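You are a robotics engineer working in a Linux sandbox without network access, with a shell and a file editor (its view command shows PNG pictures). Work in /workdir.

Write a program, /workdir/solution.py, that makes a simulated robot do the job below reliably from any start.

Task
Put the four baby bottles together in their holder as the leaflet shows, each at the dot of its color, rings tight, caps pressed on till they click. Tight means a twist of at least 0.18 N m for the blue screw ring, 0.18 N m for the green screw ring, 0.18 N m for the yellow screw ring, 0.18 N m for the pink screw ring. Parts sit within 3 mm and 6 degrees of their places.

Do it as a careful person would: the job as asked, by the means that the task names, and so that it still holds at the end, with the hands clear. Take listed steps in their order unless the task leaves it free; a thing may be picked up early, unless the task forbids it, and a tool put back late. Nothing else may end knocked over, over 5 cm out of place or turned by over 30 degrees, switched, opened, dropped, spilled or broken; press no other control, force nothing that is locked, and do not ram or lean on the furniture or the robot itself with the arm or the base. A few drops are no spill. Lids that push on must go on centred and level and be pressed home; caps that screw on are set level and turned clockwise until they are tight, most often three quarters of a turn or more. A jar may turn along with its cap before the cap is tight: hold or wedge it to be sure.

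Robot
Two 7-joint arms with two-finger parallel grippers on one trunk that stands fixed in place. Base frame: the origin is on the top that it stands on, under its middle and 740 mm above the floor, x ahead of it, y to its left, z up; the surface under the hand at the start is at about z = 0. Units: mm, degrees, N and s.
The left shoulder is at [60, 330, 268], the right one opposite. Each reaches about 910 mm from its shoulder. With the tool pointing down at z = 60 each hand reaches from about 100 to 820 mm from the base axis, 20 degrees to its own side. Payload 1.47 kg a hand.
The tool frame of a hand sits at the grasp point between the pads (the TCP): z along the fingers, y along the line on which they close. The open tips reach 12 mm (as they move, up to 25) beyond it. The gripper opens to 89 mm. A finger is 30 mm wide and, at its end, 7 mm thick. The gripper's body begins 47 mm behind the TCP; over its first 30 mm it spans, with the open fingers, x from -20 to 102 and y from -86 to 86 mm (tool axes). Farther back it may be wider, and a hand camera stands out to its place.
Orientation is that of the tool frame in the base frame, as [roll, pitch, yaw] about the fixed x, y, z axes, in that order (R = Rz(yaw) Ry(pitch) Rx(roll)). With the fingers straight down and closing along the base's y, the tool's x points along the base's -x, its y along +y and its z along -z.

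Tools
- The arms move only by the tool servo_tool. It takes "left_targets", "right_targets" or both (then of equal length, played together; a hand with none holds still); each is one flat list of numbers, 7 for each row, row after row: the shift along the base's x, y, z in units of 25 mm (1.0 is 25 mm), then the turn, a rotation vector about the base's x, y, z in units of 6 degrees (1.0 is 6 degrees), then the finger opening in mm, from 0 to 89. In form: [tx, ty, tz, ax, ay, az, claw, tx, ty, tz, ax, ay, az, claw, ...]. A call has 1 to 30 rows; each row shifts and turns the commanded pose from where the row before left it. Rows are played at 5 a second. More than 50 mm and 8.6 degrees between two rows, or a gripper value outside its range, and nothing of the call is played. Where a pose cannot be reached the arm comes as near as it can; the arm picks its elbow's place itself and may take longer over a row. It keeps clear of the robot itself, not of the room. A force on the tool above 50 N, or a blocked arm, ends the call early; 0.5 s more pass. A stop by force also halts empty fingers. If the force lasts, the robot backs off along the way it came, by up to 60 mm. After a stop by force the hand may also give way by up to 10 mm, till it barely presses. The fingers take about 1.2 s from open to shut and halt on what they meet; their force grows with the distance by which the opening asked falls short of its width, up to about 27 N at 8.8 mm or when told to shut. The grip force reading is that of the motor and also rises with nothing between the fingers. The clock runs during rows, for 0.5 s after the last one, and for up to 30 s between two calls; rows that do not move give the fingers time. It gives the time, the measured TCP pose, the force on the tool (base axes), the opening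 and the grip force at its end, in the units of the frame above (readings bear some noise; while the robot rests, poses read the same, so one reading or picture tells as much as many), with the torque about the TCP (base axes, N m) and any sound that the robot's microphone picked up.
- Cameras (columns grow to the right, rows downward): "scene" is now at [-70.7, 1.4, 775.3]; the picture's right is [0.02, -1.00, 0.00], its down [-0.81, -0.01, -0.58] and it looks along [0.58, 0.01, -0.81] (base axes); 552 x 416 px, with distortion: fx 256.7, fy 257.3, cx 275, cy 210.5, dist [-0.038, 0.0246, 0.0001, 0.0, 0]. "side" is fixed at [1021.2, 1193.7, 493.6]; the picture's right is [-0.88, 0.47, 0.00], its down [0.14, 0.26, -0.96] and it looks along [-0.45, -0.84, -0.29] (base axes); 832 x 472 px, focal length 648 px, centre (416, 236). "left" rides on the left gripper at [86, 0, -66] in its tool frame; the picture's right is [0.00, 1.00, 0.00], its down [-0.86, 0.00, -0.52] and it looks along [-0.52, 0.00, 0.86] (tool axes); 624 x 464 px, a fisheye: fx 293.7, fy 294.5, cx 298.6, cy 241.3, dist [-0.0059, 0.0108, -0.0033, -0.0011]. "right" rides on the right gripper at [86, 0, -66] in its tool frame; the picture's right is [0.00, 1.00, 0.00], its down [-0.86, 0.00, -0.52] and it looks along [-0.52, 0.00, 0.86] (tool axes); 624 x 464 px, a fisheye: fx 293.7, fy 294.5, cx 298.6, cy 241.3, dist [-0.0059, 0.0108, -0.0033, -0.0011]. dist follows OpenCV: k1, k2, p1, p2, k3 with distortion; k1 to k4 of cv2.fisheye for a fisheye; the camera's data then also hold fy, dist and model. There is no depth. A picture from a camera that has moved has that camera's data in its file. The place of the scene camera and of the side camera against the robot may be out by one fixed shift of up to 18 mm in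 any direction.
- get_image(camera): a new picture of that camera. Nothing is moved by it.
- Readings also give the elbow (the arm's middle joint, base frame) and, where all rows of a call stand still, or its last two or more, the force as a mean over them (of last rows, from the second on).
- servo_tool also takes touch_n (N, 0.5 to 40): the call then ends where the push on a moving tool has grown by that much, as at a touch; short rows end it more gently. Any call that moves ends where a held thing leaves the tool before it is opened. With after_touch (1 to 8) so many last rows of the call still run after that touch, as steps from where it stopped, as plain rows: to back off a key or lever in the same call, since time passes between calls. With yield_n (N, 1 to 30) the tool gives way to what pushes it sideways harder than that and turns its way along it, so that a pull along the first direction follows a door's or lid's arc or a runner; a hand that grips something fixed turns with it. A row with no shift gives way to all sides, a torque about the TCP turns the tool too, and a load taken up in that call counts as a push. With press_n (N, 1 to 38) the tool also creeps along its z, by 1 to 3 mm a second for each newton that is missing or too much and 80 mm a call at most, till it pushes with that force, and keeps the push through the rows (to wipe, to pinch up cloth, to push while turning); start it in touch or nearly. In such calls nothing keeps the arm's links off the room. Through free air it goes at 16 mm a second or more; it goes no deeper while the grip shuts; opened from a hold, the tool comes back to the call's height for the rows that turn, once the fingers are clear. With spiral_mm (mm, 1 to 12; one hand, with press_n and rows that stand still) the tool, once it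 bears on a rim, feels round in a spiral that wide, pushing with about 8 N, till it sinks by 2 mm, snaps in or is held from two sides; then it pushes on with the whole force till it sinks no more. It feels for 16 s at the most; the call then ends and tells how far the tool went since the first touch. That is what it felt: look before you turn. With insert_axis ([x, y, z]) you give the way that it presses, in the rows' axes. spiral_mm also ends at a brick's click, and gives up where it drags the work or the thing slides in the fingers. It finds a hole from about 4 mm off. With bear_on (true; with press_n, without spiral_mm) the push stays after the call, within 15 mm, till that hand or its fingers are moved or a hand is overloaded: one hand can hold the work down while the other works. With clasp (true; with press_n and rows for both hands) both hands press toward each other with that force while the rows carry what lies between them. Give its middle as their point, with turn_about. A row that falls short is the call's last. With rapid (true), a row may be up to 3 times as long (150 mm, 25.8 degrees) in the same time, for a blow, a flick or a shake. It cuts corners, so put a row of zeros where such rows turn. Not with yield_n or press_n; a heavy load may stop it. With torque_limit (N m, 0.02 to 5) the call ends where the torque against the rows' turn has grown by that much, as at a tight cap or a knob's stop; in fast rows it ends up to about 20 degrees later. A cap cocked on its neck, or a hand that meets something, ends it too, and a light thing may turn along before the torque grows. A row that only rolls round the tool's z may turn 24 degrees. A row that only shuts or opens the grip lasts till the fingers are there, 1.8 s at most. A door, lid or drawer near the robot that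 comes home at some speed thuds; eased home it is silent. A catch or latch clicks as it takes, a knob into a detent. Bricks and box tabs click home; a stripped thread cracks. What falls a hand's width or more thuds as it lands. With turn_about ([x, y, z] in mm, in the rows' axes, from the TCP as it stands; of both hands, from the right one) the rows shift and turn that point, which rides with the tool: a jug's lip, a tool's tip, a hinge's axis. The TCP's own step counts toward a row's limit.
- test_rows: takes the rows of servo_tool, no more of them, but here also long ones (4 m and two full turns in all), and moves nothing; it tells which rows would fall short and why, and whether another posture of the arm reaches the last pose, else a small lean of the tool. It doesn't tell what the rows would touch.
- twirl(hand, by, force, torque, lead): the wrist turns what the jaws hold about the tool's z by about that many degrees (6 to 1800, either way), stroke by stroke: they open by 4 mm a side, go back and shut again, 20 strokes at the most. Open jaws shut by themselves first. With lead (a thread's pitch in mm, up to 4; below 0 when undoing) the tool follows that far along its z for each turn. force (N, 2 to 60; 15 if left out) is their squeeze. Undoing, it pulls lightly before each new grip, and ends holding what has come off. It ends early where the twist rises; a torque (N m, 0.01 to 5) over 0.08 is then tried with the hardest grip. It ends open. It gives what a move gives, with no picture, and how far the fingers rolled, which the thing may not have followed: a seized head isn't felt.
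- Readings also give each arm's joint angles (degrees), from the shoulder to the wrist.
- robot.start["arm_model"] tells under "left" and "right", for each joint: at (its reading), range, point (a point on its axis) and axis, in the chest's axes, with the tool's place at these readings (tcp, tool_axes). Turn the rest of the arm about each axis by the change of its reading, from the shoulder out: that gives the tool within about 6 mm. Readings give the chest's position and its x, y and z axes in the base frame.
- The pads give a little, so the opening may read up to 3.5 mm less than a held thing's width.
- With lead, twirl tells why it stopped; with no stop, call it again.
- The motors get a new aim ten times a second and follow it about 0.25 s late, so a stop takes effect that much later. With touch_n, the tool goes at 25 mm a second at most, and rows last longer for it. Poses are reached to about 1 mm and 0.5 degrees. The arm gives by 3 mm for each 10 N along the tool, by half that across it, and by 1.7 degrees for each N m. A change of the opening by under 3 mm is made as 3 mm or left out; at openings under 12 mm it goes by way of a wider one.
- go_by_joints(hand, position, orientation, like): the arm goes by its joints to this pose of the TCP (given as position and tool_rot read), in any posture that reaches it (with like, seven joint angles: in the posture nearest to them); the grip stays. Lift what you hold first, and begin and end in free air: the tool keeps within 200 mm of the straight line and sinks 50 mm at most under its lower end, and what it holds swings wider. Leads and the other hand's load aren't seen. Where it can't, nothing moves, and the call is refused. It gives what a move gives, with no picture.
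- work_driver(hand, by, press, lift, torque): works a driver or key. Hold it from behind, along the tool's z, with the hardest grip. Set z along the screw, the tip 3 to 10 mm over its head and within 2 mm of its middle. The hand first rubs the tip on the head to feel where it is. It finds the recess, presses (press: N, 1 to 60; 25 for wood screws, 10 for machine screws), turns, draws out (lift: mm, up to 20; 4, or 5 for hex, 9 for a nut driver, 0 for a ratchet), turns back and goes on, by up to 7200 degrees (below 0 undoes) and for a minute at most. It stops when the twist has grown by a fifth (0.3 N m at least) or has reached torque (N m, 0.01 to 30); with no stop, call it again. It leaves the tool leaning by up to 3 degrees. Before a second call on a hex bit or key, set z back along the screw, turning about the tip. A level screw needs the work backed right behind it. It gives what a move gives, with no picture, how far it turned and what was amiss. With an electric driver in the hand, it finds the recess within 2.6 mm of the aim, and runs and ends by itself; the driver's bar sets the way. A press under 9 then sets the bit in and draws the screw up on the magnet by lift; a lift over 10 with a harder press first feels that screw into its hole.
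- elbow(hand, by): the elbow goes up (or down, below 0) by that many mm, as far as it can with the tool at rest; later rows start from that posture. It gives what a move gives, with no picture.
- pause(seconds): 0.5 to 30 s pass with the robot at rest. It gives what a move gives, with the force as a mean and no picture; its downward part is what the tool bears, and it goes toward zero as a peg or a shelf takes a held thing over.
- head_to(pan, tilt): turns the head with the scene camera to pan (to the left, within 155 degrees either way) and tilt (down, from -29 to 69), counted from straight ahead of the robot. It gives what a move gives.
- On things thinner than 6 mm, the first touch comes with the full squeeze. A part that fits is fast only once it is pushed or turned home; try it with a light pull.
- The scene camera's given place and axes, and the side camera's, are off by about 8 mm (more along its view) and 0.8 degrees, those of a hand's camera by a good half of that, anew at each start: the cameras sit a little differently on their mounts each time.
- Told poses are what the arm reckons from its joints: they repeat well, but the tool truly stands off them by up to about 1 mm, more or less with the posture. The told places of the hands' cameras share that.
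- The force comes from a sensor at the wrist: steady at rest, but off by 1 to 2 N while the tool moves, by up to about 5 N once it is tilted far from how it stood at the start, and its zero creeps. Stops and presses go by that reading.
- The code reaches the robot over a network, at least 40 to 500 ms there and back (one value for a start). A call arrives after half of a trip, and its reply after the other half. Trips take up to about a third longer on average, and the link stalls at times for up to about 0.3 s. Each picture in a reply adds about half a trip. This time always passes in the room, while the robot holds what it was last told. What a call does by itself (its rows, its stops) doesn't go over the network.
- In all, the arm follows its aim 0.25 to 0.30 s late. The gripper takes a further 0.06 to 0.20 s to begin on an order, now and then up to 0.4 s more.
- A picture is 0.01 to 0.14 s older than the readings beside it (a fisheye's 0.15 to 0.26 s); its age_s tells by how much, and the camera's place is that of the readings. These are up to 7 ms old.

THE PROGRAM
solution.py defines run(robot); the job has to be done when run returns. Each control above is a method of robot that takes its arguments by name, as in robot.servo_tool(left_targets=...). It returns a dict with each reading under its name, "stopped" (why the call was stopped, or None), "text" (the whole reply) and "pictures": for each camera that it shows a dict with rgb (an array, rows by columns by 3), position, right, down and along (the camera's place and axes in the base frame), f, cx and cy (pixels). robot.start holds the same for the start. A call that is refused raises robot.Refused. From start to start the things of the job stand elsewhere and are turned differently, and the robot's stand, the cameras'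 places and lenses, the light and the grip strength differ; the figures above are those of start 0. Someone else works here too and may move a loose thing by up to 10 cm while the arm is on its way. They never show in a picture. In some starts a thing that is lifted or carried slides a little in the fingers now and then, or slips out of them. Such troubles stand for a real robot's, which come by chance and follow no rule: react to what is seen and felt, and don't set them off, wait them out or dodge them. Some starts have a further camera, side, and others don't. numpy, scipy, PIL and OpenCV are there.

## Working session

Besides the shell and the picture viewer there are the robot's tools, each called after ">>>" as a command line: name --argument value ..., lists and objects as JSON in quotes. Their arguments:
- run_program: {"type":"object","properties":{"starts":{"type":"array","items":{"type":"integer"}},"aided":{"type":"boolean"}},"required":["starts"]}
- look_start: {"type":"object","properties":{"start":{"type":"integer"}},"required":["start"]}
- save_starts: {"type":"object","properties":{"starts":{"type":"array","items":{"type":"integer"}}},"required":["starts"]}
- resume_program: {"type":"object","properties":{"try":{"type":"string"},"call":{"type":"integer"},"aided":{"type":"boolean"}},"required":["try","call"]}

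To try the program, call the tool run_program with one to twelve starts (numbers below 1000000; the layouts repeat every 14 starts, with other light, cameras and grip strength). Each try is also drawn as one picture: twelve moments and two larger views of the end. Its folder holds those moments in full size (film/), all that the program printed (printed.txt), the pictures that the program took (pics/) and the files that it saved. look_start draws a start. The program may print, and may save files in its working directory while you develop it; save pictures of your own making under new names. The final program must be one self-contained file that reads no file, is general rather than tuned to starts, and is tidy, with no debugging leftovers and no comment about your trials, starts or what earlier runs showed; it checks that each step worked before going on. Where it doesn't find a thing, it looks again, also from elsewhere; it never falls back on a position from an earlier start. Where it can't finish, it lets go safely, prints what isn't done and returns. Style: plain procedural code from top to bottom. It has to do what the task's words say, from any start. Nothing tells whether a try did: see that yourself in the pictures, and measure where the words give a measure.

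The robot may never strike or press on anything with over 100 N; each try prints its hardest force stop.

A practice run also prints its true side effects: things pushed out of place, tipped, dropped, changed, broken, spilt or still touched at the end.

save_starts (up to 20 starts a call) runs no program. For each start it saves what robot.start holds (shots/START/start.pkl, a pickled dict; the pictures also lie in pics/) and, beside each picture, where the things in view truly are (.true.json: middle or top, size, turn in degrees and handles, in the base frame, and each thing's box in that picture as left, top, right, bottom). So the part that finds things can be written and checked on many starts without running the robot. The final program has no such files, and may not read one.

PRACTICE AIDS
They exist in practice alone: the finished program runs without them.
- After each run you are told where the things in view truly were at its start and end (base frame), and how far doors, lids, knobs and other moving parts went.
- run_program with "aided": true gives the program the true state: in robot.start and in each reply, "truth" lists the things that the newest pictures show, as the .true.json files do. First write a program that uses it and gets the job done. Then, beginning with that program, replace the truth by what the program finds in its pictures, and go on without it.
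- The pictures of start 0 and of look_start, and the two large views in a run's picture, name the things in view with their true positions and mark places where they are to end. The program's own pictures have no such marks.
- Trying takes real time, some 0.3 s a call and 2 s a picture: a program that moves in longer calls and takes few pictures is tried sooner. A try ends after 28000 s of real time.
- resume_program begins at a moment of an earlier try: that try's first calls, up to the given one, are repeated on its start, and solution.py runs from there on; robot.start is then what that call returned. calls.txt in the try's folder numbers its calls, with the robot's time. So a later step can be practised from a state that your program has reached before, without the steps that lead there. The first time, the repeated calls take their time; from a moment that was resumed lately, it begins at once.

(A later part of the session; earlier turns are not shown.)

```bash
cd /workdir && cat src/head.py src/motion.py && cat build.sh && cat /tmp/x3.py
```

```text
"""Assemble four baby bottles in their holder: bottles, vent tubes, nipples, rings, caps."""
import itertools

import cv2
import numpy as np
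from scipy.optimize import least_squares, minimize
from scipy.spatial.transform import Rotation

HANDS = ("left", "right")
SIDE = {"left": 1, "right": -1}
OTHER = {"left": "right", "right": "left"}
SHOULDER = {"left": np.array([60.0, 330.0, 268.0]), "right": np.array([60.0, -330.0, 268.0])}
UP = np.array([0.0, 0.0, 1.0])
OPEN = 88.0
PARK_Z = 320.0
SAFE_Z = 200.0
# Distances from an arm's foot: the least and the most at which it works, below which its wrist has to be flipped,
# and up to which it can push firmly.
NEAREST = 130.0
REACH = 700.0
CRAMPED = 240.0
STRONG = 625.0

COLOURS = ("pink", "yellow", "green", "blue")
# Hue (from, to) and saturation (from, to) of each tint, after white balance.
TINTS = {"pink": (-60, 10, 0.2, 9), "yellow": (43, 70, 0.5, 9), "green": (80, 165, 0.2, 9), "blue": (190, 240, 0.22, 9),
         "cream": (28, 65, 0.12, 0.65), "white": (-60, 300, 0, 0.28)}
# The edges that a round thing shows from above. Each is the outline round some circles (radius, height over its foot).
EDGES = {
    "well": [[(32.8, 22)], [(27.4, 22)]],
    "bottle": [[(26.2, 0), (27.3, 3.5), (27.1, 73.5), (20.4, 100)], [(20.2, 100)], [(17.2, 100)]],
    "tube": [[(20.2, 73), (20.2, 74.5)], [(9.7, 78)]],
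    "nipple": [[(20, 0), (20.4, 1.5)], [(13.9, 2), (14, 12.5), (11, 19), (5, 27), (4.8, 33), (2.5, 36)]],
    "ring": [[(25.8, 0), (26.4, 10), (23.2, 18.5)], [(23.4, 18.5)], [(14.3, 18.5)]],
    "cap": [[(26, 0), (26.7, 19), (25, 29), (20.5, 38.5), (15.5, 44), (6, 46)]],
}
# A circle (radius, height) on which a thing shows its tint.
SKIN = {"bottle": (22, 80), "tube": (13, 73), "nipple": (7, 12), "ring": (19, 18), "cap": (12, 30)}
PLATE_Z = 10.0
DOT_RADIUS = 7.0
DOT_Z = 10.8
DOT_PITCH = 84.7
DOT_TO_WELL = 41.6
# The parts in the leaflet's order. height: foot to top; depth: foot to TCP in the grip; wide, shut: openings asked
# before and in the grip; gap: opening that results; hover, carry: TCP heights; meet, seat: height of the foot where
# the part first bears on the one below, and where it ends.
PARTS = {
    "bottle": dict(height=100, depth=70.0, wide=72, shut=0, gap=52.8, hover=175, carry=200, lead=30, meet=10.0, seat=10.0, under="well"),
    "tube": dict(height=78, depth=98.0, wide=34, shut=0, gap=20.1, hover=165, carry=238, lead=76, meet=42.7, seat=40.0, under="bottle"),
    "nipple": dict(height=36, depth=28.8, wide=44, shut=18, gap=19.5, hover=105, carry=200, lead=10, meet=117.4, seat=113.0, under="tube"),
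    "ring": dict(height=18.5, depth=24.0, wide=68, shut=0, gap=51.9, hover=100, carry=200, lead=44, meet=107.5, seat=99.0, under="nipple"),
    "cap": dict(height=46, depth=32.5, wide=70, shut=46, gap=50.4, hover=115, carry=205, lead=40, meet=113.0, seat=112.0, under="ring"),
}
FIRM = 40.0
THREAD = 4.0
TWIST = 0.24
RING_STEP = 46.5
LEDGE_GRIP = 36.2

state = {"aim": {}, "grip": {}, "mount": {}, "heard": [], "views": []}


class Trouble(Exception):
    """A step did not go as it should."""


# ---------------------------------------------------------------- moving the arms

def turn(vector):
    """Rotation matrix of a rotation vector in degrees."""
    return Rotation.from_rotvec(np.radians(vector)).as_matrix()


def upright(yaw):
    """Tool orientation with the fingers down and the camera toward the given bearing."""
    return turn(yaw * UP) @ np.diag([1.0, -1.0, -1.0])


def bearing(vector):
    return np.degrees(np.arctan2(vector[1], vector[0]))


def heading(angle):
    return np.array([np.cos(np.radians(angle)), np.sin(np.radians(angle))])


def wrap(angle):
    return (angle + 180.0) % 360.0 - 180.0


def at(xy, z):
    return np.array([xy[0], xy[1], z], float)


def apart(one, other):
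    """Level distance between places."""
    return np.linalg.norm(one[..., :2] - other[..., :2], axis=-1)


def reading(hand, name):
    return np.array(state["last"][f"{hand}_{name}"], float)


def pose(hand):
    return reading(hand, "position"), Rotation.from_euler("xyz", reading(hand, "tool_rot"), degrees=True).as_matrix()


def tip(gap):
    """How far the fingertips reach beyond the TCP at this opening."""
    return np.sqrt(55.0 ** 2 - (gap / 2 - 9.0) ** 2) - 30.0


def play(hand, poses, **options):
    """Lead the commanded pose through poses, one row each. Returns why it stopped, or None."""
    rows = []
    for position, rotation in poses:
        before, facing = state["aim"][hand]
        spin = np.degrees(Rotation.from_matrix(rotation @ facing.T).as_rotvec())
        rows.append([*(position - before) / 25.0, *spin / 6.0, state["grip"][hand]])
        state["aim"][hand] = position, rotation
    for first in range(0, len(rows), 30):
        targets = [float(value) for row in rows[first:first + 30] for value in row]
        state["last"] = state["robot"].servo_tool(**{f"{hand}_targets": targets}, **options)
        state["heard"] += [line for line in state["last"]["text"].split("\n") if line.startswith("heard")]
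        if state["last"]["stopped"]:
            state["aim"][hand] = pose(hand)
            return state["last"]["stopped"]
    return None


def line(hand, position, rotation=None, step=30.0, rest=0):
    """Poses along the straight way from the commanded pose, and some at rest at its end."""
    start, facing = state["aim"][hand]
    rotation = facing if rotation is None else rotation
    spin = np.degrees(Rotation.from_matrix(rotation @ facing.T).as_rotvec())
    count = int(max(np.linalg.norm(position - start) / step, np.linalg.norm(spin) / 8.0)) + 1
    shares = np.minimum(np.arange(1, count + rest + 1) / count, 1.0)
    return [(start + (position - start) * share, turn(spin * share) @ facing) for share in shares]


def move(hand, position, rotation=None, step=30.0, rest=0, **options):
    """Move straight through free air, making up for what the arm stood off its aim."""
    state["aim"][hand] = pose(hand)
    return play(hand, line(hand, position, rotation, step, rest), **options)


def around(hand, radius, angle, z):
    """A place by its distance and bearing from the arm's foot."""
    return at(SHOULDER[hand][:2] + radius * heading(angle), z)


def within(hand, place, near=NEAREST, far=REACH):
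    """The place, brought to between these distances from the arm's foot."""
    return around(hand, np.clip(apart(place, SHOULDER[hand]), near, far), bearing(place - SHOULDER[hand]), place[2])


def reaches(hand, place):
    return NEAREST - 12.0 < apart(place, SHOULDER[hand]) < REACH and apart(place, SHOULDER[OTHER[hand]]) > 135.0


def cramped(hand, place):
    """Close to its own foot the arm has to work with the wrist flipped outward."""
    return apart(place, SHOULDER[hand]) < CRAMPED


def flipped(hand):
    return reading(hand, "joint angles")[5] < 0.0


def yaw_range(hand, place):
    """The least and the greatest yaw that suit the wrist at this place."""
    middle = bearing(place - SHOULDER[hand])
    if not cramped(hand, place):
        return middle - 80.0, middle + 80.0
    widest = np.clip((apart(place, SHOULDER[hand]) - 92.0) * 1.33, 30.0, 130.0)
    return tuple(sorted(middle + SIDE[hand] * np.array([20.0, widest])))


def swing(hand, position, yaw, height):
    """Rise, swing round the arm's own foot at a safe height, and sink to a place in free air."""
    start, facing = state["aim"][hand] = pose(hand)
    foot = SHOULDER[hand]
    wrist = 0.0 if flipped(hand) else SIDE[hand] * reading(hand, "joint angles")[6]
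    angles = np.array([bearing(start - foot), bearing(position - foot)])
    radii = np.array([apart(start, foot), apart(position, foot)])
    yaws = angles + [wrist + wrap(bearing(facing[:, 0]) - angles[0] - wrist), wrap(yaw - angles[1])]
    heights = np.maximum([start[2], position[2]], height)
    poses = line(hand, at(start, heights[0]), upright(yaws[0]), 40.0)
    length = np.linalg.norm([np.ptp(radii), np.ptp(heights), radii.max() * np.radians(np.ptp(angles))])
    count = int(max(length / 40.0, np.ptp(yaws) / 8.0)) + 1
    for share in np.arange(1, count + 1) / count:
        angle, radius, z, spin = (ends[0] + (ends[1] - ends[0]) * share for ends in (angles, radii, heights, yaws))
        poses.append((around(hand, radius, angle, z), upright(spin)))
    count = int((heights[1] - position[2]) / 30.0) + 1
    poses += [(at(position, z), upright(yaw)) for z in np.linspace(heights[1], position[2], count + 1)[1:]]
    stopped = play(hand, poses + poses[-1:])
    if stopped or np.linalg.norm(reading(hand, "position") - position) > 6.0:
        raise Trouble(f"the {hand} hand did not get to {position.round()}: {stopped or 'out of reach'}")


def flip(hand, angle, height):
    """Change over between the usual posture and the one with the wrist flipped, in free air at this bearing."""
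    side, before = SIDE[hand], flipped(hand)
    position, yaw = around(hand, 280.0, angle, 280.0), angle + side * 50.0
    swing(hand, position, yaw, height)
    like = np.array([0.0, -40, 0, 143, 0, 77, 50] if before else [-60.0, -15, 49, 118, -168, -72, -146])
    like[0] -= side * angle
    try:
        state["last"] = state["robot"].go_by_joints(hand=hand, position=position.tolist(), orientation=[180.0, 0.0, float(yaw)],
                                                    like=like.tolist())
    except state["robot"].Refused:
        pass
    state["aim"][hand] = pose(hand)
    if flipped(hand) == before:
        raise Trouble(f"the {hand} wrist did not flip")


def travel(hand, position, yaw, height=SAFE_Z, work=None):
    """Bring the hand to a position, in the posture for the place where it is to work."""
    if flipped(hand) != cramped(hand, position if work is None else work):
        flip(hand, bearing((reading(hand, "position") if flipped(hand) else position) - SHOULDER[hand]), height)
    swing(hand, within(hand, position), yaw, height)


def roll(hand, yaw):
    """Turn the wrist alone to this yaw."""
    position, rotation = state["aim"][hand]
    middle = bearing(position - SHOULDER[hand])
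    by = wrap(yaw - middle) - wrap(bearing(rotation[:, 0]) - middle)
    angles = np.linspace(0.0, by, int(abs(by) / 23.0) + 2)[1:]
    play(hand, [(position, turn(-angle * rotation[:, 2]) @ rotation) for angle in [*angles, by]])


def fingers(hand, gap):
    """Open or shut the fingers; returns the opening that they come to."""
    state["grip"][hand] = gap
    play(hand, [state["aim"][hand]])
    return float(reading(hand, "finger_gap"))


def park(hand):
    place = around(hand, 380.0, 35.0 if hand == "left" else -20.0, PARK_Z)
    if np.linalg.norm(reading(hand, "position") - place) > 10.0:
        travel(hand, place, 0.0, 260.0)


def sink(hand, goal, guard, slowly=0.0):
    """Go down to the goal, the last stretch slowly; True if the hand met something on the way."""
    rotation = state["aim"][hand][1]
    if slowly and move(hand, goal + slowly * UP, rotation, step=5.0, touch_n=guard):
        return True
    return bool(move(hand, goal, rotation, step=1.5 if slowly else 5.0, rest=1, touch_n=guard))


def rise(hand, z):
    position, rotation = pose(hand)
    return move(hand, at(position, max(z, position[2])), upright(bearing(rotation[:, 0])), step=20.0)


def give(hand):
    """How far the tool shifts (mm) and tilts (degrees) for each newton that pushes it up."""
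    position, elbow = reading(hand, "position"), reading(hand, "elbow")
    wrist = position + at((-76.0 if flipped(hand) else 76.0) * heading(bearing(elbow - position)), 247.0)
    shift, tilt = 0.28 * UP, np.zeros(3)
    for joint, softness in ((SHOULDER[hand], 1.04), (elbow, 0.77), (wrist, 3.64)):
        lever = (position - joint) / 1000.0
        bend = softness * np.cross(lever, UP)
        shift, tilt = shift + np.cross(bend, lever), tilt + np.degrees(bend / 1000.0)
    return shift, tilt


def loaded(hand, position, yaw, force):
    """The aim that keeps the tool upright at this place while it pushes down with this force."""
    shift, tilt = give(hand)
    return position - force * shift, turn(-force * tilt) @ upright(yaw)


def press(hand, position, yaw, force, zero):
    """Push straight down from a place in touch; returns the place from which that push holds."""
    for goal in (force,) * 5 if force < 25.0 else (22.0, force, force, force, force):
        if play(hand, line(hand, *loaded(hand, position, yaw, goal), step=3.0, rest=2)):
            raise Trouble("the push was stopped")
        missing = goal - (reading(hand, "ft_force")[2] - zero)
        if goal == force and abs(missing) < 2.0:
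            break
        position = position - np.clip(missing * give(hand)[0][2], -3.0, 3.0) * UP
    return position


def ease(hand, position, yaw):
    """Take the push off."""
    play(hand, line(hand, position, upright(yaw), step=5.0, rest=1))


#!/bin/bash
cd /workdir; cat src/head.py src/motion.py src/vision.py src/job.py "$@" > solution.py; python3 -m py_compile solution.py; rm -rf __pycache__

np.set_printoptions(precision=0, suppress=True, linewidth=250)
def run(robot):
    state.update(robot=robot, last=robot.start, held=None)
    for hand in HANDS: state["grip"][hand], state["aim"][hand] = 0., pose(hand)
    h='right'
    print(reading(h,'position'),reading(h,'joint angles'),reading(h,'finger_gap'))
    for r,z,b,y in ((280,280,-14,50),(280,330,-14,50),(340,300,-14,50),(340,340,-14,50),(400,300,-14,50),(280,280,40,50),(280,280,-40,50),(340,300,15,50),(340,300,-14,90),(340,300,-70,50)):
        p=around(h,r,b,z)
        try: swing(h,p,b-y,200.)
        except Trouble as e: print(e)
        for back in (0,1):
            like={280:[-60.0, -15, 49, 118, -168, -72, -146],340:[-100,-13,90,105,-167,-74,-145],400:[-125,-20,118,92,-165,-76,-143]}[r]
            if back: like=[0.,-30,0,135,0,77,50]
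            like=np.array(like,float); like[0]+=b; like[6]+=y-50
            try:
                state['last']=robot.go_by_joints(hand=h,position=p.tolist(),orientation=[180.,0.,float(b-y)],like=like.tolist())
                print(r,z,b,y,back,reading(h,'joint angles'),reading(h,'finger_gap'),state['last']['stopped'])
            except robot.Refused as e: print(r,z,b,y,back,'refused',str(e)[:160]); break
```

```bash
cd /workdir && cat src/vision.py
```

```text
# ---------------------------------------------------------------- seeing

def mounted(view, mount):
    """The view with its camera shifted (mm) and turned (degrees) along the camera's own axes."""
    told = view["told"]
    axes = Rotation.from_matrix(np.stack([told["right"], told["down"], told["along"]], 1)).as_matrix()
    return dict(view, eye=told["position"] + axes @ mount[:3], axes=axes @ turn(mount[3:]))


def develop(picture, mount):
    """A hand camera's picture with its tints and its field of edges (directions doubled, contrast evened out)."""
    light = np.log(cv2.GaussianBlur(picture["rgb"].astype(np.float32), (0, 0), 0.8) + 4.0)
    red, green, blue = np.moveaxis(light, -1, 0)
    chroma = red - (green + blue) / 2 + 0.866j * (green - blue)
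    palest = light.min(-1)
    grey = chroma[palest >= np.percentile(palest, 75)]
    white = np.median(grey.real) + 1j * np.median(grey.imag)
    hue, depth = (np.angle(chroma - white, deg=True) + 60) % 360 - 60, np.abs(chroma - white)
    tints = {name: ((hue >= a) & (hue <= b) & (depth >= c) & (depth <= d) & (light.max(-1) > 3.3)).astype(np.float32)
             for name, (a, b, c, d) in TINTS.items()}
    light = np.dstack([light.mean(-1), chroma.real, chroma.imag]).astype(np.float32)
    slope = cv2.Scharr(light, -1, 1, 0) + 1j * cv2.Scharr(light, -1, 0, 1)
    edges = (slope ** 2) @ np.array([1.0, 0.5, 0.5], np.float32)
    edges /= cv2.GaussianBlur(np.abs(edges), (0, 0), 2.0) + 3.0 * np.median(np.abs(edges[palest >= np.median(palest)]))
    return mounted({"told": picture, "tints": tints, "depth": depth, "gone": [], "edges": np.dstack([edges.real, edges.imag])}, mount)


def look(hand):
    picture = state["robot"].get_image(camera=hand)["pictures"][hand]
    return develop(picture, state["mount"].get(hand, np.zeros(6)))


def project(view, points):
    """Pixels of points given in the base frame."""
    lens = view["told"]
    x, y, z = np.moveaxis((points - view["eye"]) @ view["axes"], -1, 0)
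    radial = np.hypot(x, y) + 1e-9
    angle = np.arctan2(radial, z)
    scale = angle * np.polyval([*lens["dist"][::-1], 1.0], angle ** 2) / radial
    return np.stack([lens["cx"] + lens["f"] * x * scale, lens["cy"] + lens["fy"] * y * scale], -1)


def unproject(view, pixels, z):
    """Points at the given height that show at these pixels."""
    lens = view["told"]
    x, y = (pixels[..., 0] - lens["cx"]) / lens["f"], (pixels[..., 1] - lens["cy"]) / lens["fy"]
    angle = radial = np.hypot(x, y) + 1e-9
    for _ in range(4):
        angle = radial / np.polyval([*lens["dist"][::-1], 1.0], angle ** 2)
    rays = np.stack([x / radial * np.sin(angle), y / radial * np.sin(angle), np.cos(angle)], -1) @ view["axes"].T
    return view["eye"] + rays * ((z - view["eye"][2]) / np.minimum(rays[..., 2:], -1e-3))


def sample(image, pixels):
    return np.concatenate([cv2.remap(image, pixels[first:first + 30000].astype(np.float32), None, cv2.INTER_LINEAR)
                           for first in range(0, len(pixels), 30000)])


def spokes(count):
    return np.vstack([heading(np.arange(count) * 360.0 / count), np.zeros(count)]).T


def outlines(view, kind, places, lean, count):
    """Points on the edges of a thing at each of the places, and the edges' directions there."""
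    outward, axis = spokes(count) @ lean.T, lean[:, 2]
    offsets = places - view["eye"]
    points = []
    for circles in EDGES[kind]:
        radii, heights = np.array(circles, float).T
        outer = (((offsets @ outward.T)[..., None] + radii) / (-(offsets @ axis)[:, None, None] - heights)).argmax(-1)
        points.append(places[:, None] + radii[outer, None] * outward + heights[outer, None] * axis)
    return np.concatenate(points, 1), np.tile(np.cross(axis, outward), (len(points), 1))


def match(view, kind, places, lean=np.eye(3), count=48):
    """How well the picture's edges follow those of a thing at each of the places: 0 by chance, over 1 at best."""
    points, along = outlines(view, kind, places, lean, count)
    pixels = project(view, points)
    run = (project(view, points + 0.1 * along) - pixels) @ np.array([1.0, 1j])
    edges = sample(view["edges"], pixels) @ np.array([1.0, 1j])
    return -(edges * (run.conj() / np.abs(run)) ** 2).real.mean(1)


def tinted(view, kind, tint, places):
    """The share of a thing at each of the places that has this tint."""
    radius, height = SKIN[kind]
    return sample(view["tints"][tint], project(view, places[:, None] + radius * spokes(10) + height * UP)).mean(1)


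def grid(middle, span, step):
    steps = np.arange(-(span // step), span // step + 1) * step
    return middle + np.stack(np.meshgrid(steps, steps, [0.0]), -1).reshape(-1, 3)


def fit(view, kind, near, span):
    """The level place near the given one that a thing fits best, and how well."""
    for step in (1.0, 0.2):
        places = grid(near, span, step)
        scores = match(view, kind, places)
        near, span = places[scores.argmax()], 1.1
    return near, scores.max()


def filled(view, kind, tint, place, lean=np.eye(3)):
    """How well the tint fills the outline of a thing at this place and keeps within it, from 0 to 1."""
    pixels = project(view, outlines(view, kind, place[None], lean, 48)[0][0, :48])
    middle = (pixels.min(0) + pixels.max(0)) / 2
    sizes = np.array([0.2, 0.5, 0.82, 1.25])[:, None, None]
    core, half, brim, beyond = sample(view["tints"][tint], middle + sizes * (pixels - middle)).mean(1)
    inside = brim if kind in ("ring", "bottle") else brim * (core + half) / 2
    return np.sqrt(inside) * (1.0 - beyond if tint in COLOURS else 1.0)


def search(view, kind, tint, span=450.0, near=None):
    """The likeliest places of a thing that stands on a board, as (score, place), the best first."""
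    step = (view["eye"][2] - PLATE_Z - SKIN[kind][1]) / 130.0
    places = grid(at(view["eye"] if near is None else near, PLATE_Z + (3.0 if kind == "tube" else 0)), span, step)
    places = places[tinted(view, kind, tint, places) > 0.45]
    found = []
    if len(places):
        scores = match(view, kind, places, count=16)
        while len(found) < 12 and scores.max() > 0.3:
            place, score = fit(view, kind, places[scores.argmax()], step)
            found.append((score * filled(view, kind, tint, place), place))
            scores[np.linalg.norm(places - place, axis=1) < 20.0] = 0.0
    return sorted(found, key=lambda item: -item[0])


def fit_height(view, kind, near, heights):
    """Like fit, among these heights of the foot; the thing stays on the line of sight."""
    middle = near + SKIN[kind][1] * UP - view["eye"]
    return max((fit(view, kind, near + middle * (z - near[2]) / middle[2], 3.0) for z in heights), key=lambda item: item[1])


def fit_held(view, hand, kind, taken):
    """Where the held thing's foot is in the tool frame: as it was taken, unless the picture shows that it has slid."""
    position, rotation = pose(hand)
    below = PARTS[kind]["depth"] - 10.0

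    def scores(pivots, tilt):
        lean = rotation @ turn([0.0, tilt, 0.0]) @ np.diag([1.0, -1.0, -1.0])
        return match(view, kind, position + pivots @ rotation.T - below * lean[:, 2], lean)

    pivots = np.array(list(itertools.product(np.arange(-12.0, 13.0), [0.0], np.arange(4.0, 28.0))))
    tilts = np.arange(-24.0, 25.0, 4.0)
    table = np.array([scores(pivots, tilt) for tilt in tilts])
    tilt, pivot = np.unravel_index(table.argmax(), table.shape)
    start = np.append(pivots[pivot], tilts[tilt])
    best = minimize(lambda guess: -scores(guess[None, :3], guess[3])[0], start, method="Nelder-Mead",
                    options={"initial_simplex": start + np.vstack([np.zeros(4), np.eye(4)]), "xatol": 0.05, "fatol": 1e-3})
    unmoved = scores(taken - below * UP + np.array(list(itertools.product((-1.0, -0.5, 0.0, 0.5, 1.0), repeat=3))), 0.0).max()
    state["fit"] = best.x[:3] + below * turn([0.0, best.x[3], 0.0])[:, 2], best.x[3], -best.fun, unmoved
    return best.x[:3] + below * turn([0.0, best.x[3], 0.0])[:, 2] if -best.fun > unmoved + 0.25 else taken


def dots(view):
    """Pixel and place of everything that looks like a dot on the holder, by colour."""
    found = {colour: [] for colour in COLOURS}
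    for colour in COLOURS:
        count, labels, stats, _ = cv2.connectedComponentsWithStats(view["tints"][colour].astype(np.uint8))
        for label in np.flatnonzero((stats[:, 4] > 20) & (stats[:, 4] < 4000)):
            rows, columns = np.nonzero(labels == label)
            weights = view["depth"][rows, columns]
            core = weights > 0.55 * np.percentile(weights, 80)
            pixels = np.stack([columns, rows], 1)
            radii = 2 * np.sqrt(np.abs(np.linalg.eigvalsh(np.cov(unproject(view, pixels[core], DOT_Z)[:, :2].T))))
            if np.all(np.abs(radii - DOT_RADIUS) < 1.5):
                pixel = np.average(pixels, 0, weights)
                found[colour].append((pixel, unproject(view, pixel, DOT_Z)))
    return found
```

```bash
cd /workdir && cat src/job.py && cat src/debug.py
```

```text
# ---------------------------------------------------------------- finding the holder and the parts

def dot_rows(view, order):
    """Sets of dots that lie in a row as the holder's do, each as {number in the row: (pixel, place)}."""
    found = view.setdefault("dots", None) or dots(view)
    view["dots"] = found
    for first, last in itertools.combinations(range(4), 2):
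        for (_, one), (_, other) in itertools.product(found[order[first]], found[order[last]]):
            if abs(apart(one, other) / (last - first) - DOT_PITCH) < 5.0:
                places = one + np.outer(np.arange(4) - first, other - one) / (last - first)
                yield {k: dot for k in range(4) for dot in found[order[k]] if apart(dot[1], places[k]) < 4.0}


def wells_from(view, row):
    """The four wells and the bearing from them to their dots, reckoned from the dot nearest to the camera."""
    angle = bearing(row[min(row)][1] - row[max(row)][1]) - 90.0
    nearest = min(row, key=lambda k: apart(row[k][1], view["eye"]))
    places = row[nearest][1] + np.outer(nearest - np.arange(4), at(DOT_PITCH * heading(angle + 90.0), 0.0))
    return places - at(DOT_TO_WELL * heading(angle), 0.0), wrap(angle)


def spot_holder(view):
    """Note where the holder is and, the first time, the order of its colours; returns the dots seen."""
    if "order" not in state:
        options = [(np.mean([fit(view, "well", place, 4.0)[1] for place in wells_from(view, row)[0]]), order)
                   for order in itertools.permutations(COLOURS) for row in list(dot_rows(view, order))[:1] if len(row) == 4]
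        if not options or max(options)[0] < 0.5:
            return None
        state["order"] = max(options)[1]
    row = max(dot_rows(view, state["order"]), key=len, default={})
    if len(row) < 3:
        return None
    state["wells"], state["facing"] = wells_from(view, row)
    return row


def well(colour):
    return state["wells"][state["order"].index(colour)]


def survey():
    """Yield views of the table from one place after another."""
    for hand, radius, angle in (("left", 400, -8), ("right", 380, -10), ("right", 500, 28), ("left", 500, -30),
                                ("right", 340, 45), ("left", 340, -45), ("right", 360, -35), ("left", 460, 10)):
        park(OTHER[hand])
        state["grip"][hand] = OPEN
        try:
            travel(hand, around(hand, radius, angle, PARK_Z), 0.0)
        except Trouble:
            pass
        yield look(hand)


def find_holder():
    for view in survey():
        state["views"].append(view)
        if spot_holder(view):
            return
    raise Trouble("the holder was not found")


def calibrate(hand):
    """Find how the camera really sits on the hand, from the holder's dots seen from three sides."""
    park(OTHER[hand])
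    for _ in range(3):
        facing, seen = state["facing"], []
        middle = state["wells"].mean(0)[:2] + 41.0 * heading(facing) + SIDE[hand] * 40.0 * heading(facing + 90.0)
        for z, yaw in ((240.0, 60.0), (240.0, -60.0), (280.0, 0.0), (150.0, 0.0)):
            travel(hand, within(hand, at(middle, z), 260.0, 620.0), facing + yaw)
            view = look(hand)
            seen += [(view, k, pixel) for k, (pixel, _) in (spot_holder(view) or {}).items()]

        def misses(guess):
            places = at(guess[6:8], DOT_Z) - np.outer(np.arange(4), at(DOT_PITCH * heading(guess[8] + 90.0), 0.0))
            off = [project(mounted(view, guess[:6]), places[k]) - pixel for view, k, pixel in seen]
            return np.concatenate([*off, guess[:3] * 0.04, guess[3:6] * 0.3])

        if len(seen) >= 12:
            first = state["wells"][0][:2] + DOT_TO_WELL * heading(state["facing"])
            best = least_squares(misses, np.r_[np.zeros(6), first, state["facing"]])
            if best.fun[:-6].std() < 0.7:
                state["mount"][hand] = best.x[:6]
                return
        else:
            find_holder()
    raise Trouble(f"the {hand} camera could not be calibrated")


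def tint_of(kind, colour):
    return {"tube": "white", "nipple": "cream"}.get(kind, colour)


def loose(kind, place):
    """Whether a part could be waiting at this place."""
    return (apart(state["wells"], place).min() > 55.0 and min(apart(SHOULDER[hand], place) for hand in HANDS) < REACH)


def sightings(kind, colour):
    """Yield places where the part may be: first from the views at hand, then from new ones."""
    fresh = survey()
    while True:
        hits = [(min(score, 0.85) + score / 10 - apart(place, well(colour)) / 2000.0, place, view) for view in state["views"]
                for score, place in search(view, kind, tint_of(kind, colour)) if score > 0.5 and loose(kind, place)]
        for _, place, view in sorted(hits, key=lambda hit: -hit[0]):
            if all(other != kind or apart(place, gone) > 30.0 for other, gone in view["gone"]):
                yield place
        view = next(fresh, None)
        if view is None:
            return
        state["views"].append(view)


def forget(kind, place):
    """The views taken so far are out of date at this place."""
    for view in state["views"]:
        view["gone"].append((kind, place))


def clear_yaw(hand, place, wish, low):
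    """The yaw nearest to the wish that suits the wrist and, for a low grip, keeps the gripper off the bottles."""
    def merit(yaw):
        x, y = ((state["wells"] - place) @ upright(yaw))[:, :2].T
        gaps = np.hypot(np.maximum(np.abs(x - 41.0) - 61.0, 0.0), np.maximum(np.abs(y) - 86.0, 0.0))
        return low * min(gaps.min(), 50.0) - abs(wrap(yaw - wish)) / 10.0

    least, most = yaw_range(hand, place)
    more = 0.0 if cramped(hand, place) else 40.0
    return max(np.arange(least - more, most + more, 2.0), key=merit)


def close_look(hand, kind, place, yaw):
    """Look at the part from just above it; returns its foot, or None."""
    part = PARTS[kind]
    above = within(hand, place + (part["height"] + tip(part["wide"]) + 12.0) * UP)
    move(hand, above, upright(yaw), step=10.0, rest=1, touch_n=6.0)
    place, score = fit(look(hand), kind, place, 3.0)
    return place if score > 0.6 else None


def hover(hand, kind, colour, place, wish):
    """Look for the part near the place, and go just above it; returns its foot, or None."""
    part, tint = PARTS[kind], tint_of(kind, colour)
    state["grip"][hand] = part["wide"]
    for _ in range(4):
        yaw = clear_yaw(hand, place, wish, part["depth"] < 60)
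        travel(hand, at(place[:2] - 20.0 * heading(yaw), part["hover"]), yaw, work=place)
        view = look(hand)
        spot_holder(view)
        hits = [(score if tint in COLOURS else min(score, 0.8) - apart(spot, place) / 1000.0, spot)
                for score, spot in search(view, kind, tint, 130.0, place) if score > 0.55 and loose(kind, spot)]
        if not hits:
            return None
        spot = max(hits, key=lambda hit: hit[0])[1]
        spot = fit_height(view, kind, spot, [spot[2]] if kind == "tube" else [0.0, PLATE_Z])[0]
        if apart(spot, place) < 15.0:
            foot = close_look(hand, kind, spot, yaw)
            if foot is not None:
                return foot
        if not reaches(hand, spot):
            state["views"].append(view)
            return None
        place = spot
    return None


def overlook(hand, colour, z=SAFE_Z):
    """A view from above this well, wherever the holder now is, and the yaw for work there."""
    for _ in range(3):
        park(OTHER[hand])
        place = well(colour)
        least, most = yaw_range(hand, place)
        yaw = np.clip(state["facing"], least + 5.0, most - 5.0)
        travel(hand, at(place[:2] - 30.0 * heading(yaw), z), yaw, z, place)
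        view = look(hand)
        if not spot_holder(view):
            if holding():
                travel(hand, within(hand, at(place[:2] - 30.0 * heading(yaw), PARK_Z), 260.0, 620.0), yaw)
                spot_holder(look(hand))
            else:
                find_holder()
        elif apart(well(colour), place) < 12.0:
            return view, yaw
    raise Trouble("the holder is not in sight")


def on_top(view, kind, colour, level="seat"):
    """Where this kind of part shows as the topmost one in the well, or None."""
    if kind == "well":
        place, score = fit(view, kind, at(well(colour), PLATE_Z), 3.0)
        return place if score > 0.7 else None
    under = PARTS[kind]["under"]
    place, score = fit(view, kind, at(well(colour), PARTS[kind][level]), 3.0)
    rival = fit(view, under, at(well(colour), PARTS[under]["seat"] if under in PARTS else PLATE_Z), 3.0)[1]
    return place if score > max(0.7, rival - 0.2) else None


# ---------------------------------------------------------------- handling the parts

def holding():
    """Whether the fingers still hold what they took."""
    if not state["held"]:
        return False
    hand, kind = state["held"]["hand"], state["held"]["kind"]
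    return reading(hand, "grasp_force") > 1.0 and reading(hand, "finger_gap") > PARTS[kind]["gap"] - 4.0


def pick(hand, kind, place):
    part = PARTS[kind]
    goal = within(hand, place + part["depth"] * UP)
    if kind == "tube":
        sink(hand, goal - 3.0 * UP, 3.0, 7.0)
        felt = reading(hand, "position")[2]
        move(hand, at(goal, felt + 0.8))
        blocked = abs(felt - goal[2]) > 2.5
    else:
        blocked = sink(hand, goal, 6.0)
    if blocked:
        raise Trouble(f"the fingers did not get round the {kind}")
    if abs(fingers(hand, part["shut"]) - part["gap"]) > 3.0:
        fingers(hand, part["wide"])
        raise Trouble(f"the fingers did not close on the {kind}")
    position, rotation = pose(hand)
    state["held"] = {"hand": hand, "kind": kind, "origin": place, "yaw": bearing(rotation[:, 0]),
                     "foot": (place - position) @ rotation * [1.0, 0.0, 1.0]}
    rise(hand, part["carry"])
    if not holding():
        raise Trouble(f"the {kind} slipped out")
    forget(kind, place)


def let_go():
    hand, part = state["held"]["hand"], PARTS[state["held"]["kind"]]
    fingers(hand, min(part["wide"], part["gap"] + 14.0))
    state["held"] = None
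    rise(hand, SAFE_Z)


def put_back():
    """Set the held part down where it was taken from."""
    held = state["held"]
    hand, part = held["hand"], PARTS[held["kind"]]
    goal = held["origin"] - upright(held["yaw"]) @ held["foot"]
    travel(hand, at(goal, part["carry"]), held["yaw"], work=held["origin"])
    sink(hand, goal - 3.0 * UP, 3.0, 10.0)
    let_go()
    state["views"].append(look(hand))


def withdraw():
    """After trouble, get the hands up and clear, with what they still hold."""
    if not holding():
        state["held"] = None
    for hand in HANDS:
        state["aim"][hand] = pose(hand)
        if state["held"] and state["held"]["hand"] == hand:
            rise(hand, PARTS[state["held"]["kind"]]["carry"])
        elif reading(hand, "position")[2] < SAFE_Z - 10.0:
            if reading(hand, "grasp_force") > 1.0 and reading(hand, "finger_gap") > 5.0:
                fingers(hand, min(reading(hand, "finger_gap") + 12.0, OPEN))
            rise(hand, SAFE_Z)


def fetch(kind, colour, wish):
    """Find the part and take it up, if possible with a hand that also reaches its well."""
    for place in itertools.islice(sightings(kind, colour), 6):
        hand = min(HANDS, key=lambda h: (not reaches(h, place), not reaches(h, well(colour)), cramped(h, place),
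                                         apart(SHOULDER[h], place)))
        park(OTHER[hand])
        seen = hover(hand, kind, colour, place, wish)
        if seen is not None:
            return pick(hand, kind, seen)
        forget(kind, place)
    raise Trouble(f"the {kind} was not found")


def set_on(colour):
    """Set the held part on what stands in this well, and let go."""
    hand, kind = state["held"]["hand"], state["held"]["kind"]
    part = PARTS[kind]
    view, yaw = overlook(hand, colour, part["carry"])
    target = on_top(view, part["under"], colour)
    if target is None or not holding():
        raise Trouble(f"the {kind} or its place does not show")
    goal = at(target, part["meet"]) - upright(yaw) @ fit_held(view, hand, kind, state["held"]["foot"])
    move(hand, at(goal, reading(hand, "position")[2]), upright(yaw), step=15.0, rest=1)
    move(hand, goal + part["lead"] * UP, upright(yaw), step=15.0, rest=1)
    if kind == "nipple":
        sink(hand, goal, 4.0, 4.0)
    elif kind in ("tube", "cap"):
        sink(hand, goal - 7.0 * UP, 5.0, 11.0)
    elif not sink(hand, goal + 3.0 * UP, 12.0):
        sink(hand, goal - 7.0 * UP, 5.0)
    short = reading(hand, "position")[2] - goal[2]
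    if short > 4.0:
        raise Trouble(f"the {kind} met something {short:.0f} mm over its place")
    let_go()


def hand_over(colour):
    """Pass the held part to the other hand by way of a well that waits for such a part, too."""
    hand, kind = OTHER[state["held"]["hand"]], state["held"]["kind"]
    ways = [other for other in state["order"] if state["next"][other] == kind and all(reaches(h, well(other)) for h in HANDS)]
    if kind == "tube" or not ways:
        put_back()
        raise Trouble(f"no hand gets the {kind} to the {colour} well")
    set_on(ways[0])
    state["grip"][hand] = PARTS[kind]["wide"]
    view, yaw = overlook(hand, ways[0])
    place = on_top(view, kind, ways[0], "seat" if kind == "nipple" else "meet")
    if place is None:
        raise Trouble(f"the {kind} does not show where it was set down")
    move(hand, at(place, SAFE_Z), upright(yaw), step=15.0, rest=1)
    pick(hand, kind, place)


def press_home(hand, kind, axis, yaw):
    """Push a tube or a cap home with the shut fingertips."""
    part = PARTS[kind]
    home = part["seat"] + part["height"] + tip(0.0)
    fingers(hand, 0.0)
    move(hand, at(axis, home + 12.0), upright(yaw), step=15.0, rest=2)
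    zero = reading(hand, "ft_force")[2]
    sink(hand, at(axis, home - 4.0), 4.0, 10.0)
    position = at(axis, reading(hand, "position")[2])
    press(hand, position, yaw, FIRM, zero)
    z = reading(hand, "position")[2]
    ease(hand, position, yaw)
    rise(hand, SAFE_Z)
    if z > home + 1.0 or (kind == "cap" and not any("snap" in sound for sound in state["heard"])):
        raise Trouble(f"the {kind} did not go home")


def regrip(hand, axis, z, yaw):
    """Open, roll back to this yaw and take the ring by its upper step, the fingertips just over its ledge."""
    fingers(hand, 58.0)
    roll(hand, yaw)
    for _ in range(4):
        if move(hand, at(axis, z), upright(yaw), step=5.0, rest=1, touch_n=10.0):
            break
        gap = fingers(hand, 0.0)
        if abs(gap - RING_STEP) < 2.5:
            return z
        fingers(hand, 58.0)
        z += 2.0 if gap > RING_STEP else -3.0
    raise Trouble("the fingers did not close on the ring")


def stroke(hand, position, yaw, end, force, zero):
    """Push the gripped ring down and turn it from one yaw to the other; returns why it stopped and how far it sank."""
    position = press(hand, position, yaw, force, zero)
    before = reading(hand, "position")[2]
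    angles = np.linspace(0.0, end - yaw, int(abs(end - yaw) / 8.0) + 2)[1:]
    path = [loaded(hand, position + THREAD * angle / 360.0 * UP, yaw + angle, force) for angle in angles]
    stopped = play(hand, path, torque_limit=TWIST)
    z = reading(hand, "position")[2]
    if not stopped:
        ease(hand, at(position, z), end)
    return stopped, before - z


def screw_ring(hand, colour, axis):
    """Turn the ring down till it is tight. The push keeps the bottle from turning along."""
    least, most = yaw_range(hand, axis)
    tight = PARTS["ring"]["seat"] + LEDGE_GRIP
    state["grip"][hand] = 58.0
    move(hand, at(axis, SAFE_Z - 20.0), step=15.0, rest=2)
    zero = reading(hand, "ft_force")[2]
    for _ in range(int(1200.0 / (most - least))):
        z = regrip(hand, axis, state["ring"][colour] + LEDGE_GRIP, most)
        last = z - THREAD * (most - least) / 360.0 < tight + 1.5
        stopped, sunk = stroke(hand, at(axis, z), most, least, FIRM if last else 20.0, zero)
        state["ring"][colour] = z - sunk - LEDGE_GRIP
        if stopped and "torque" in stopped and z - sunk < tight + 2.0:
            fingers(hand, 58.0)
            rise(hand, SAFE_Z)
            return
    raise Trouble("the ring did not come tight")


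def fasten(hand, kind, colour):
    """See that the part is on its bottle and make it fast; False if it is not there."""
    if not reaches(hand, well(colour)) or (kind in ("tube", "ring", "cap") and apart(SHOULDER[hand], well(colour)) > STRONG):
        hand = OTHER[hand]
    state["grip"][hand] = max(state["grip"][hand], 58.0)
    view, yaw = overlook(hand, colour)
    axis = on_top(view, kind, colour, "seat" if kind == "nipple" else "meet")
    if axis is not None and kind == "ring":
        screw_ring(hand, colour, axis)
    if axis is not None and kind in ("tube", "cap"):
        press_home(hand, kind, axis, yaw)
    return axis is not None


def mount(kind, colour):
    """Fetch one part, set it on its bottle and make it fast, trying again after trouble; returns what went wrong, or None."""
    state["heard"], hand, placed, wrong = [], None, False, None
    for attempt in range(8):
        try:
            if holding() and attempt % 3 == 0:
                placed = False
                put_back()
            if holding() or not placed:
                if not holding():
                    fetch(kind, colour, 40.0 * (attempt // 3))
                if not reaches(state["held"]["hand"], well(colour)):
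                    hand_over(colour)
                hand, placed = state["held"]["hand"], True
                state["ring"][colour] = PARTS["ring"]["meet"]
                set_on(colour)
            placed = fasten(hand, kind, colour)
            if placed:
                return None
            wrong = f"the {kind} does not show on its bottle"
        except Trouble as trouble:
            wrong = str(trouble)
            withdraw()
    if holding():
        put_back()
    return wrong


def assemble():
    find_holder()
    for hand in HANDS[::-1]:
        calibrate(hand)
    for kind, following in zip(PARTS, [*PARTS, None][1:]):
        for number in (3, 0, 2, 1):
            colour = state["order"][number]
            if state["next"][colour] == kind:
                wrong = mount(kind, colour)
                if wrong:
                    print(f"{colour} bottle: {wrong}")
                else:
                    state["next"][colour] = following


def run(robot):
    state.update(robot=robot, last=robot.start, held=None, next=dict.fromkeys(COLOURS, "bottle"), ring={})
    for hand in HANDS:
        state["grip"][hand], state["aim"][hand] = OPEN, pose(hand)
    try:
        assemble()
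        for hand in HANDS:
            park(hand)
    except (Trouble, robot.Refused) as trouble:
        print(f"stopped: {trouble}")
    for colour, kind in state["next"].items():
        if kind:
            print(f"not done: the {colour} bottle, from its {kind} on")


# ---- development wrapper
import pickle, traceback, time as _time
LOG = open('log.txt', 'w'); REC = []; CTX = []
np.set_printoptions(precision=1, suppress=True, linewidth=250)
def _f(x):
    if isinstance(x, dict): return '{..}'
    if isinstance(x, (tuple, list)): return '(' + ' '.join(_f(y) for y in x) + ')'
    if isinstance(x, np.ndarray): return '[' + ','.join(f'{y:.1f}' for y in x.ravel()) + ']' if x.size < 9 else 'M'
    if isinstance(x, (float, np.floating)): return f'{x:.2f}'
    return str(x)[:150]
def log(*a): print(f"{state['last']['time_s']:.0f}", ' ' * len(CTX), *[x if isinstance(x, str) else _f(x) for x in a], file=LOG, flush=True)
def _wrap(name, enter=True, only=None):
    f = globals()[name]
    def g(*a, **k):
        show = only is None or CTX and CTX[-1] in only
        if enter and show: log('>' + name, a)
        CTX.append(name)
        try: r = f(*a, **k)
        except Trouble as e:
            if show: log('!' + name, str(e))
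            raise
        finally: CTX.pop()
        if show and r is not None: log('<' + name, *([] if enter else [a]), r)
        return r
    globals()[name] = g
_play, _look, _run = play, look, run
def play(hand, poses, **o):
    r = _play(hand, poses, **o); l = state['last']
    odd = [x for x in l['text'].split('\n') if 'short' in x or not x.startswith(('left', 'right', 'chest', 'head', 'time_s', 'stopped', 'hardest', 'stops')) and x.strip()]
    if r or odd or CTX and CTX[-1] in ('press', 'stroke', 'sink', 'fingers', 'ease', 'roll'):
        log('.' + (CTX[-1] if CTX else ''), reading(hand, 'position'), reading(hand, 'tool_rot'), 'F', reading(hand, 'ft_force'), 'Mz', l[hand + '_moment'][2], 'g', l[hand + '_finger_gap'], l[hand + '_grasp_force'], (r or '').split('; the commanded')[0][-90:], ' '.join(odd)[-250:] + (str(l[hand + '_joint angles']) if 'short' in l['text'] else ''))
    return r
def look(hand):
    v = _look(hand); REC.append((list(CTX), state.get('job'), hand, v['told'], pose(hand), state['mount'].get(hand), state.get('wells'), state.get('facing'), (state['held'] or {}).get('foot'))); log('look', len(REC) - 1, hand, pose(hand)[0])
    return v
_mount = mount
ONLY = None
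def mount(kind, colour, *a):
    if ONLY and kind not in ONLY and (kind, colour) not in ONLY: return None
    state['job'] = kind, colour
    return _mount(kind, colour, *a)
for n in ('mount', 'calibrate', 'hover', 'pick', 'set_on', 'stroke', 'press_home', 'put_back', 'screw_ring', 'hand_over', 'fasten', 'flip'):
    if n in globals(): _wrap(n)
for n in ('fit_height',): _wrap(n, False)
_fit_held = fit_held
def fit_held(*a):
    r = _fit_held(*a); log('held', a[2], a[3], state['fit'], 'SLID' if r is not a[3] else ''); return r
_withdraw = withdraw
def withdraw():
    import sys; log('!trouble', str(sys.exc_info()[1])); _withdraw()
for n in ('press', 'sink', 'fingers', 'ease', 'roll', 'overlook', 'swing', 'search'): _wrap(n, False, ())
_wrap('fit', False, ('set_on', 'fasten', 'hover', 'hand_over'))
def run(robot):
    try: _run(robot)
    except Exception: log(traceback.format_exc()); print(traceback.format_exc()[-400:])
    log('mounts', *state['mount'].values())
    pickle.dump(REC, open('rec.pkl', 'wb'))
```

>>> resume_program --try "runs/027_start145" --call 33

```text
start 145: the program ran to its end; ended at 108 s after 20 calls; force stops 0; side effects: baby bottle blue is still touched; picture: runs/028_start145/film.png
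truly, at the start (base frame, mm): bottle holder middle [198.0, -252.0, 16.0], turned 90.0 degrees; blue baby bottle middle [223.0, -549.0, 60.0], turned 86.0 degrees; vent tube middle [307.0, -663.0, 52.0], turned 86.0 degrees; rubber nipple middle [296.0, -24.0, 28.0], turned 90.0 degrees; green baby bottle middle [136.0, -591.0, 60.0], turned 86.0 degrees; vent tube middle [311.0, -607.0, 52.0], turned 86.0 degrees; rubber nipple middle [296.0, 60.0, 28.0], turned 90.0 degrees; yellow baby bottle middle [142.0, -499.0, 60.0], turned 86.0 degrees; vent tube middle [315.0, -551.0, 52.0], turned 86.0 degrees; rubber nipple middle [296.0, 144.0, 28.0], turned 90.0 degrees; pink baby bottle middle [217.0, -640.0, 60.0], turned 86.0 degrees; vent tube middle [319.0, -495.0, 52.0], turned 86.0 degrees; rubber nipple middle [296.0, 228.0, 28.0], turned 90.0 degrees; blue screw ring middle [212.0, 144.0, 19.0], turned 90.0 degrees; blue bottle cap middle [126.0, 60.0, 33.0], turned 90.0 degrees; green screw ring middle [212.0, -24.0, 19.0], turned 90.0 degrees
truly, at the end (base frame, mm): bottle holder middle [198.0, -252.0, 16.0], turned 90.0 degrees; blue baby bottle middle [176.0, -650.0, 279.0], turned -34.0 degrees; vent tube middle [307.0, -663.0, 52.0], turned 86.0 degrees; rubber nipple middle [296.0, -24.0, 28.0], turned 90.0 degrees; green baby bottle middle [136.0, -591.0, 60.0], turned 86.0 degrees; vent tube middle [311.0, -607.0, 52.0], turned 86.0 degrees; rubber nipple middle [296.0, 60.0, 28.0], turned 90.0 degrees; yellow baby bottle middle [142.0, -499.0, 60.0], turned 86.0 degrees; vent tube middle [315.0, -551.0, 52.0], turned 86.0 degrees; rubber nipple middle [296.0, 144.0, 28.0], turned 90.0 degrees; pink baby bottle middle [217.0, -640.0, 60.0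], turned 86.0 degrees; vent tube middle [319.0, -495.0, 52.0], turned 86.0 degrees; rubber nipple middle [296.0, 228.0, 28.0], turned 90.0 degrees; blue screw ring middle [212.0, 144.0, 19.0], turned 90.0 degrees; blue bottle cap middle [126.0, 60.0, 33.0], turned 90.0 degrees; green screw ring middle [212.0, -24.0, 19.0], turned 90.0 degrees
[ 222. -548.  200.] [-46. -40.  -7. 156.  -5.  64. -50.] 53.6
280 280 -14 50 0 refused it found no way there; nothing moved
280 330 -14 50 0 refused it found no way there; nothing moved
340 300 -14 50 0 refused it found no way there; nothing moved
340 340 -14 50 0 refused it found no way there; nothing moved
400 300 -14 50 0 refused it found no way there; nothing moved
280 280 40 50 0 refused it found no way there; nothing moved
280 280 -40 50 0 refused it found no way there; nothing moved
340 300 15 50 0 refused it found no way there; nothing moved
340 300 -14 90 0 refused it found no way there; nothing moved
340 300 -70 50 0 refused it found no way there; nothing moved
```

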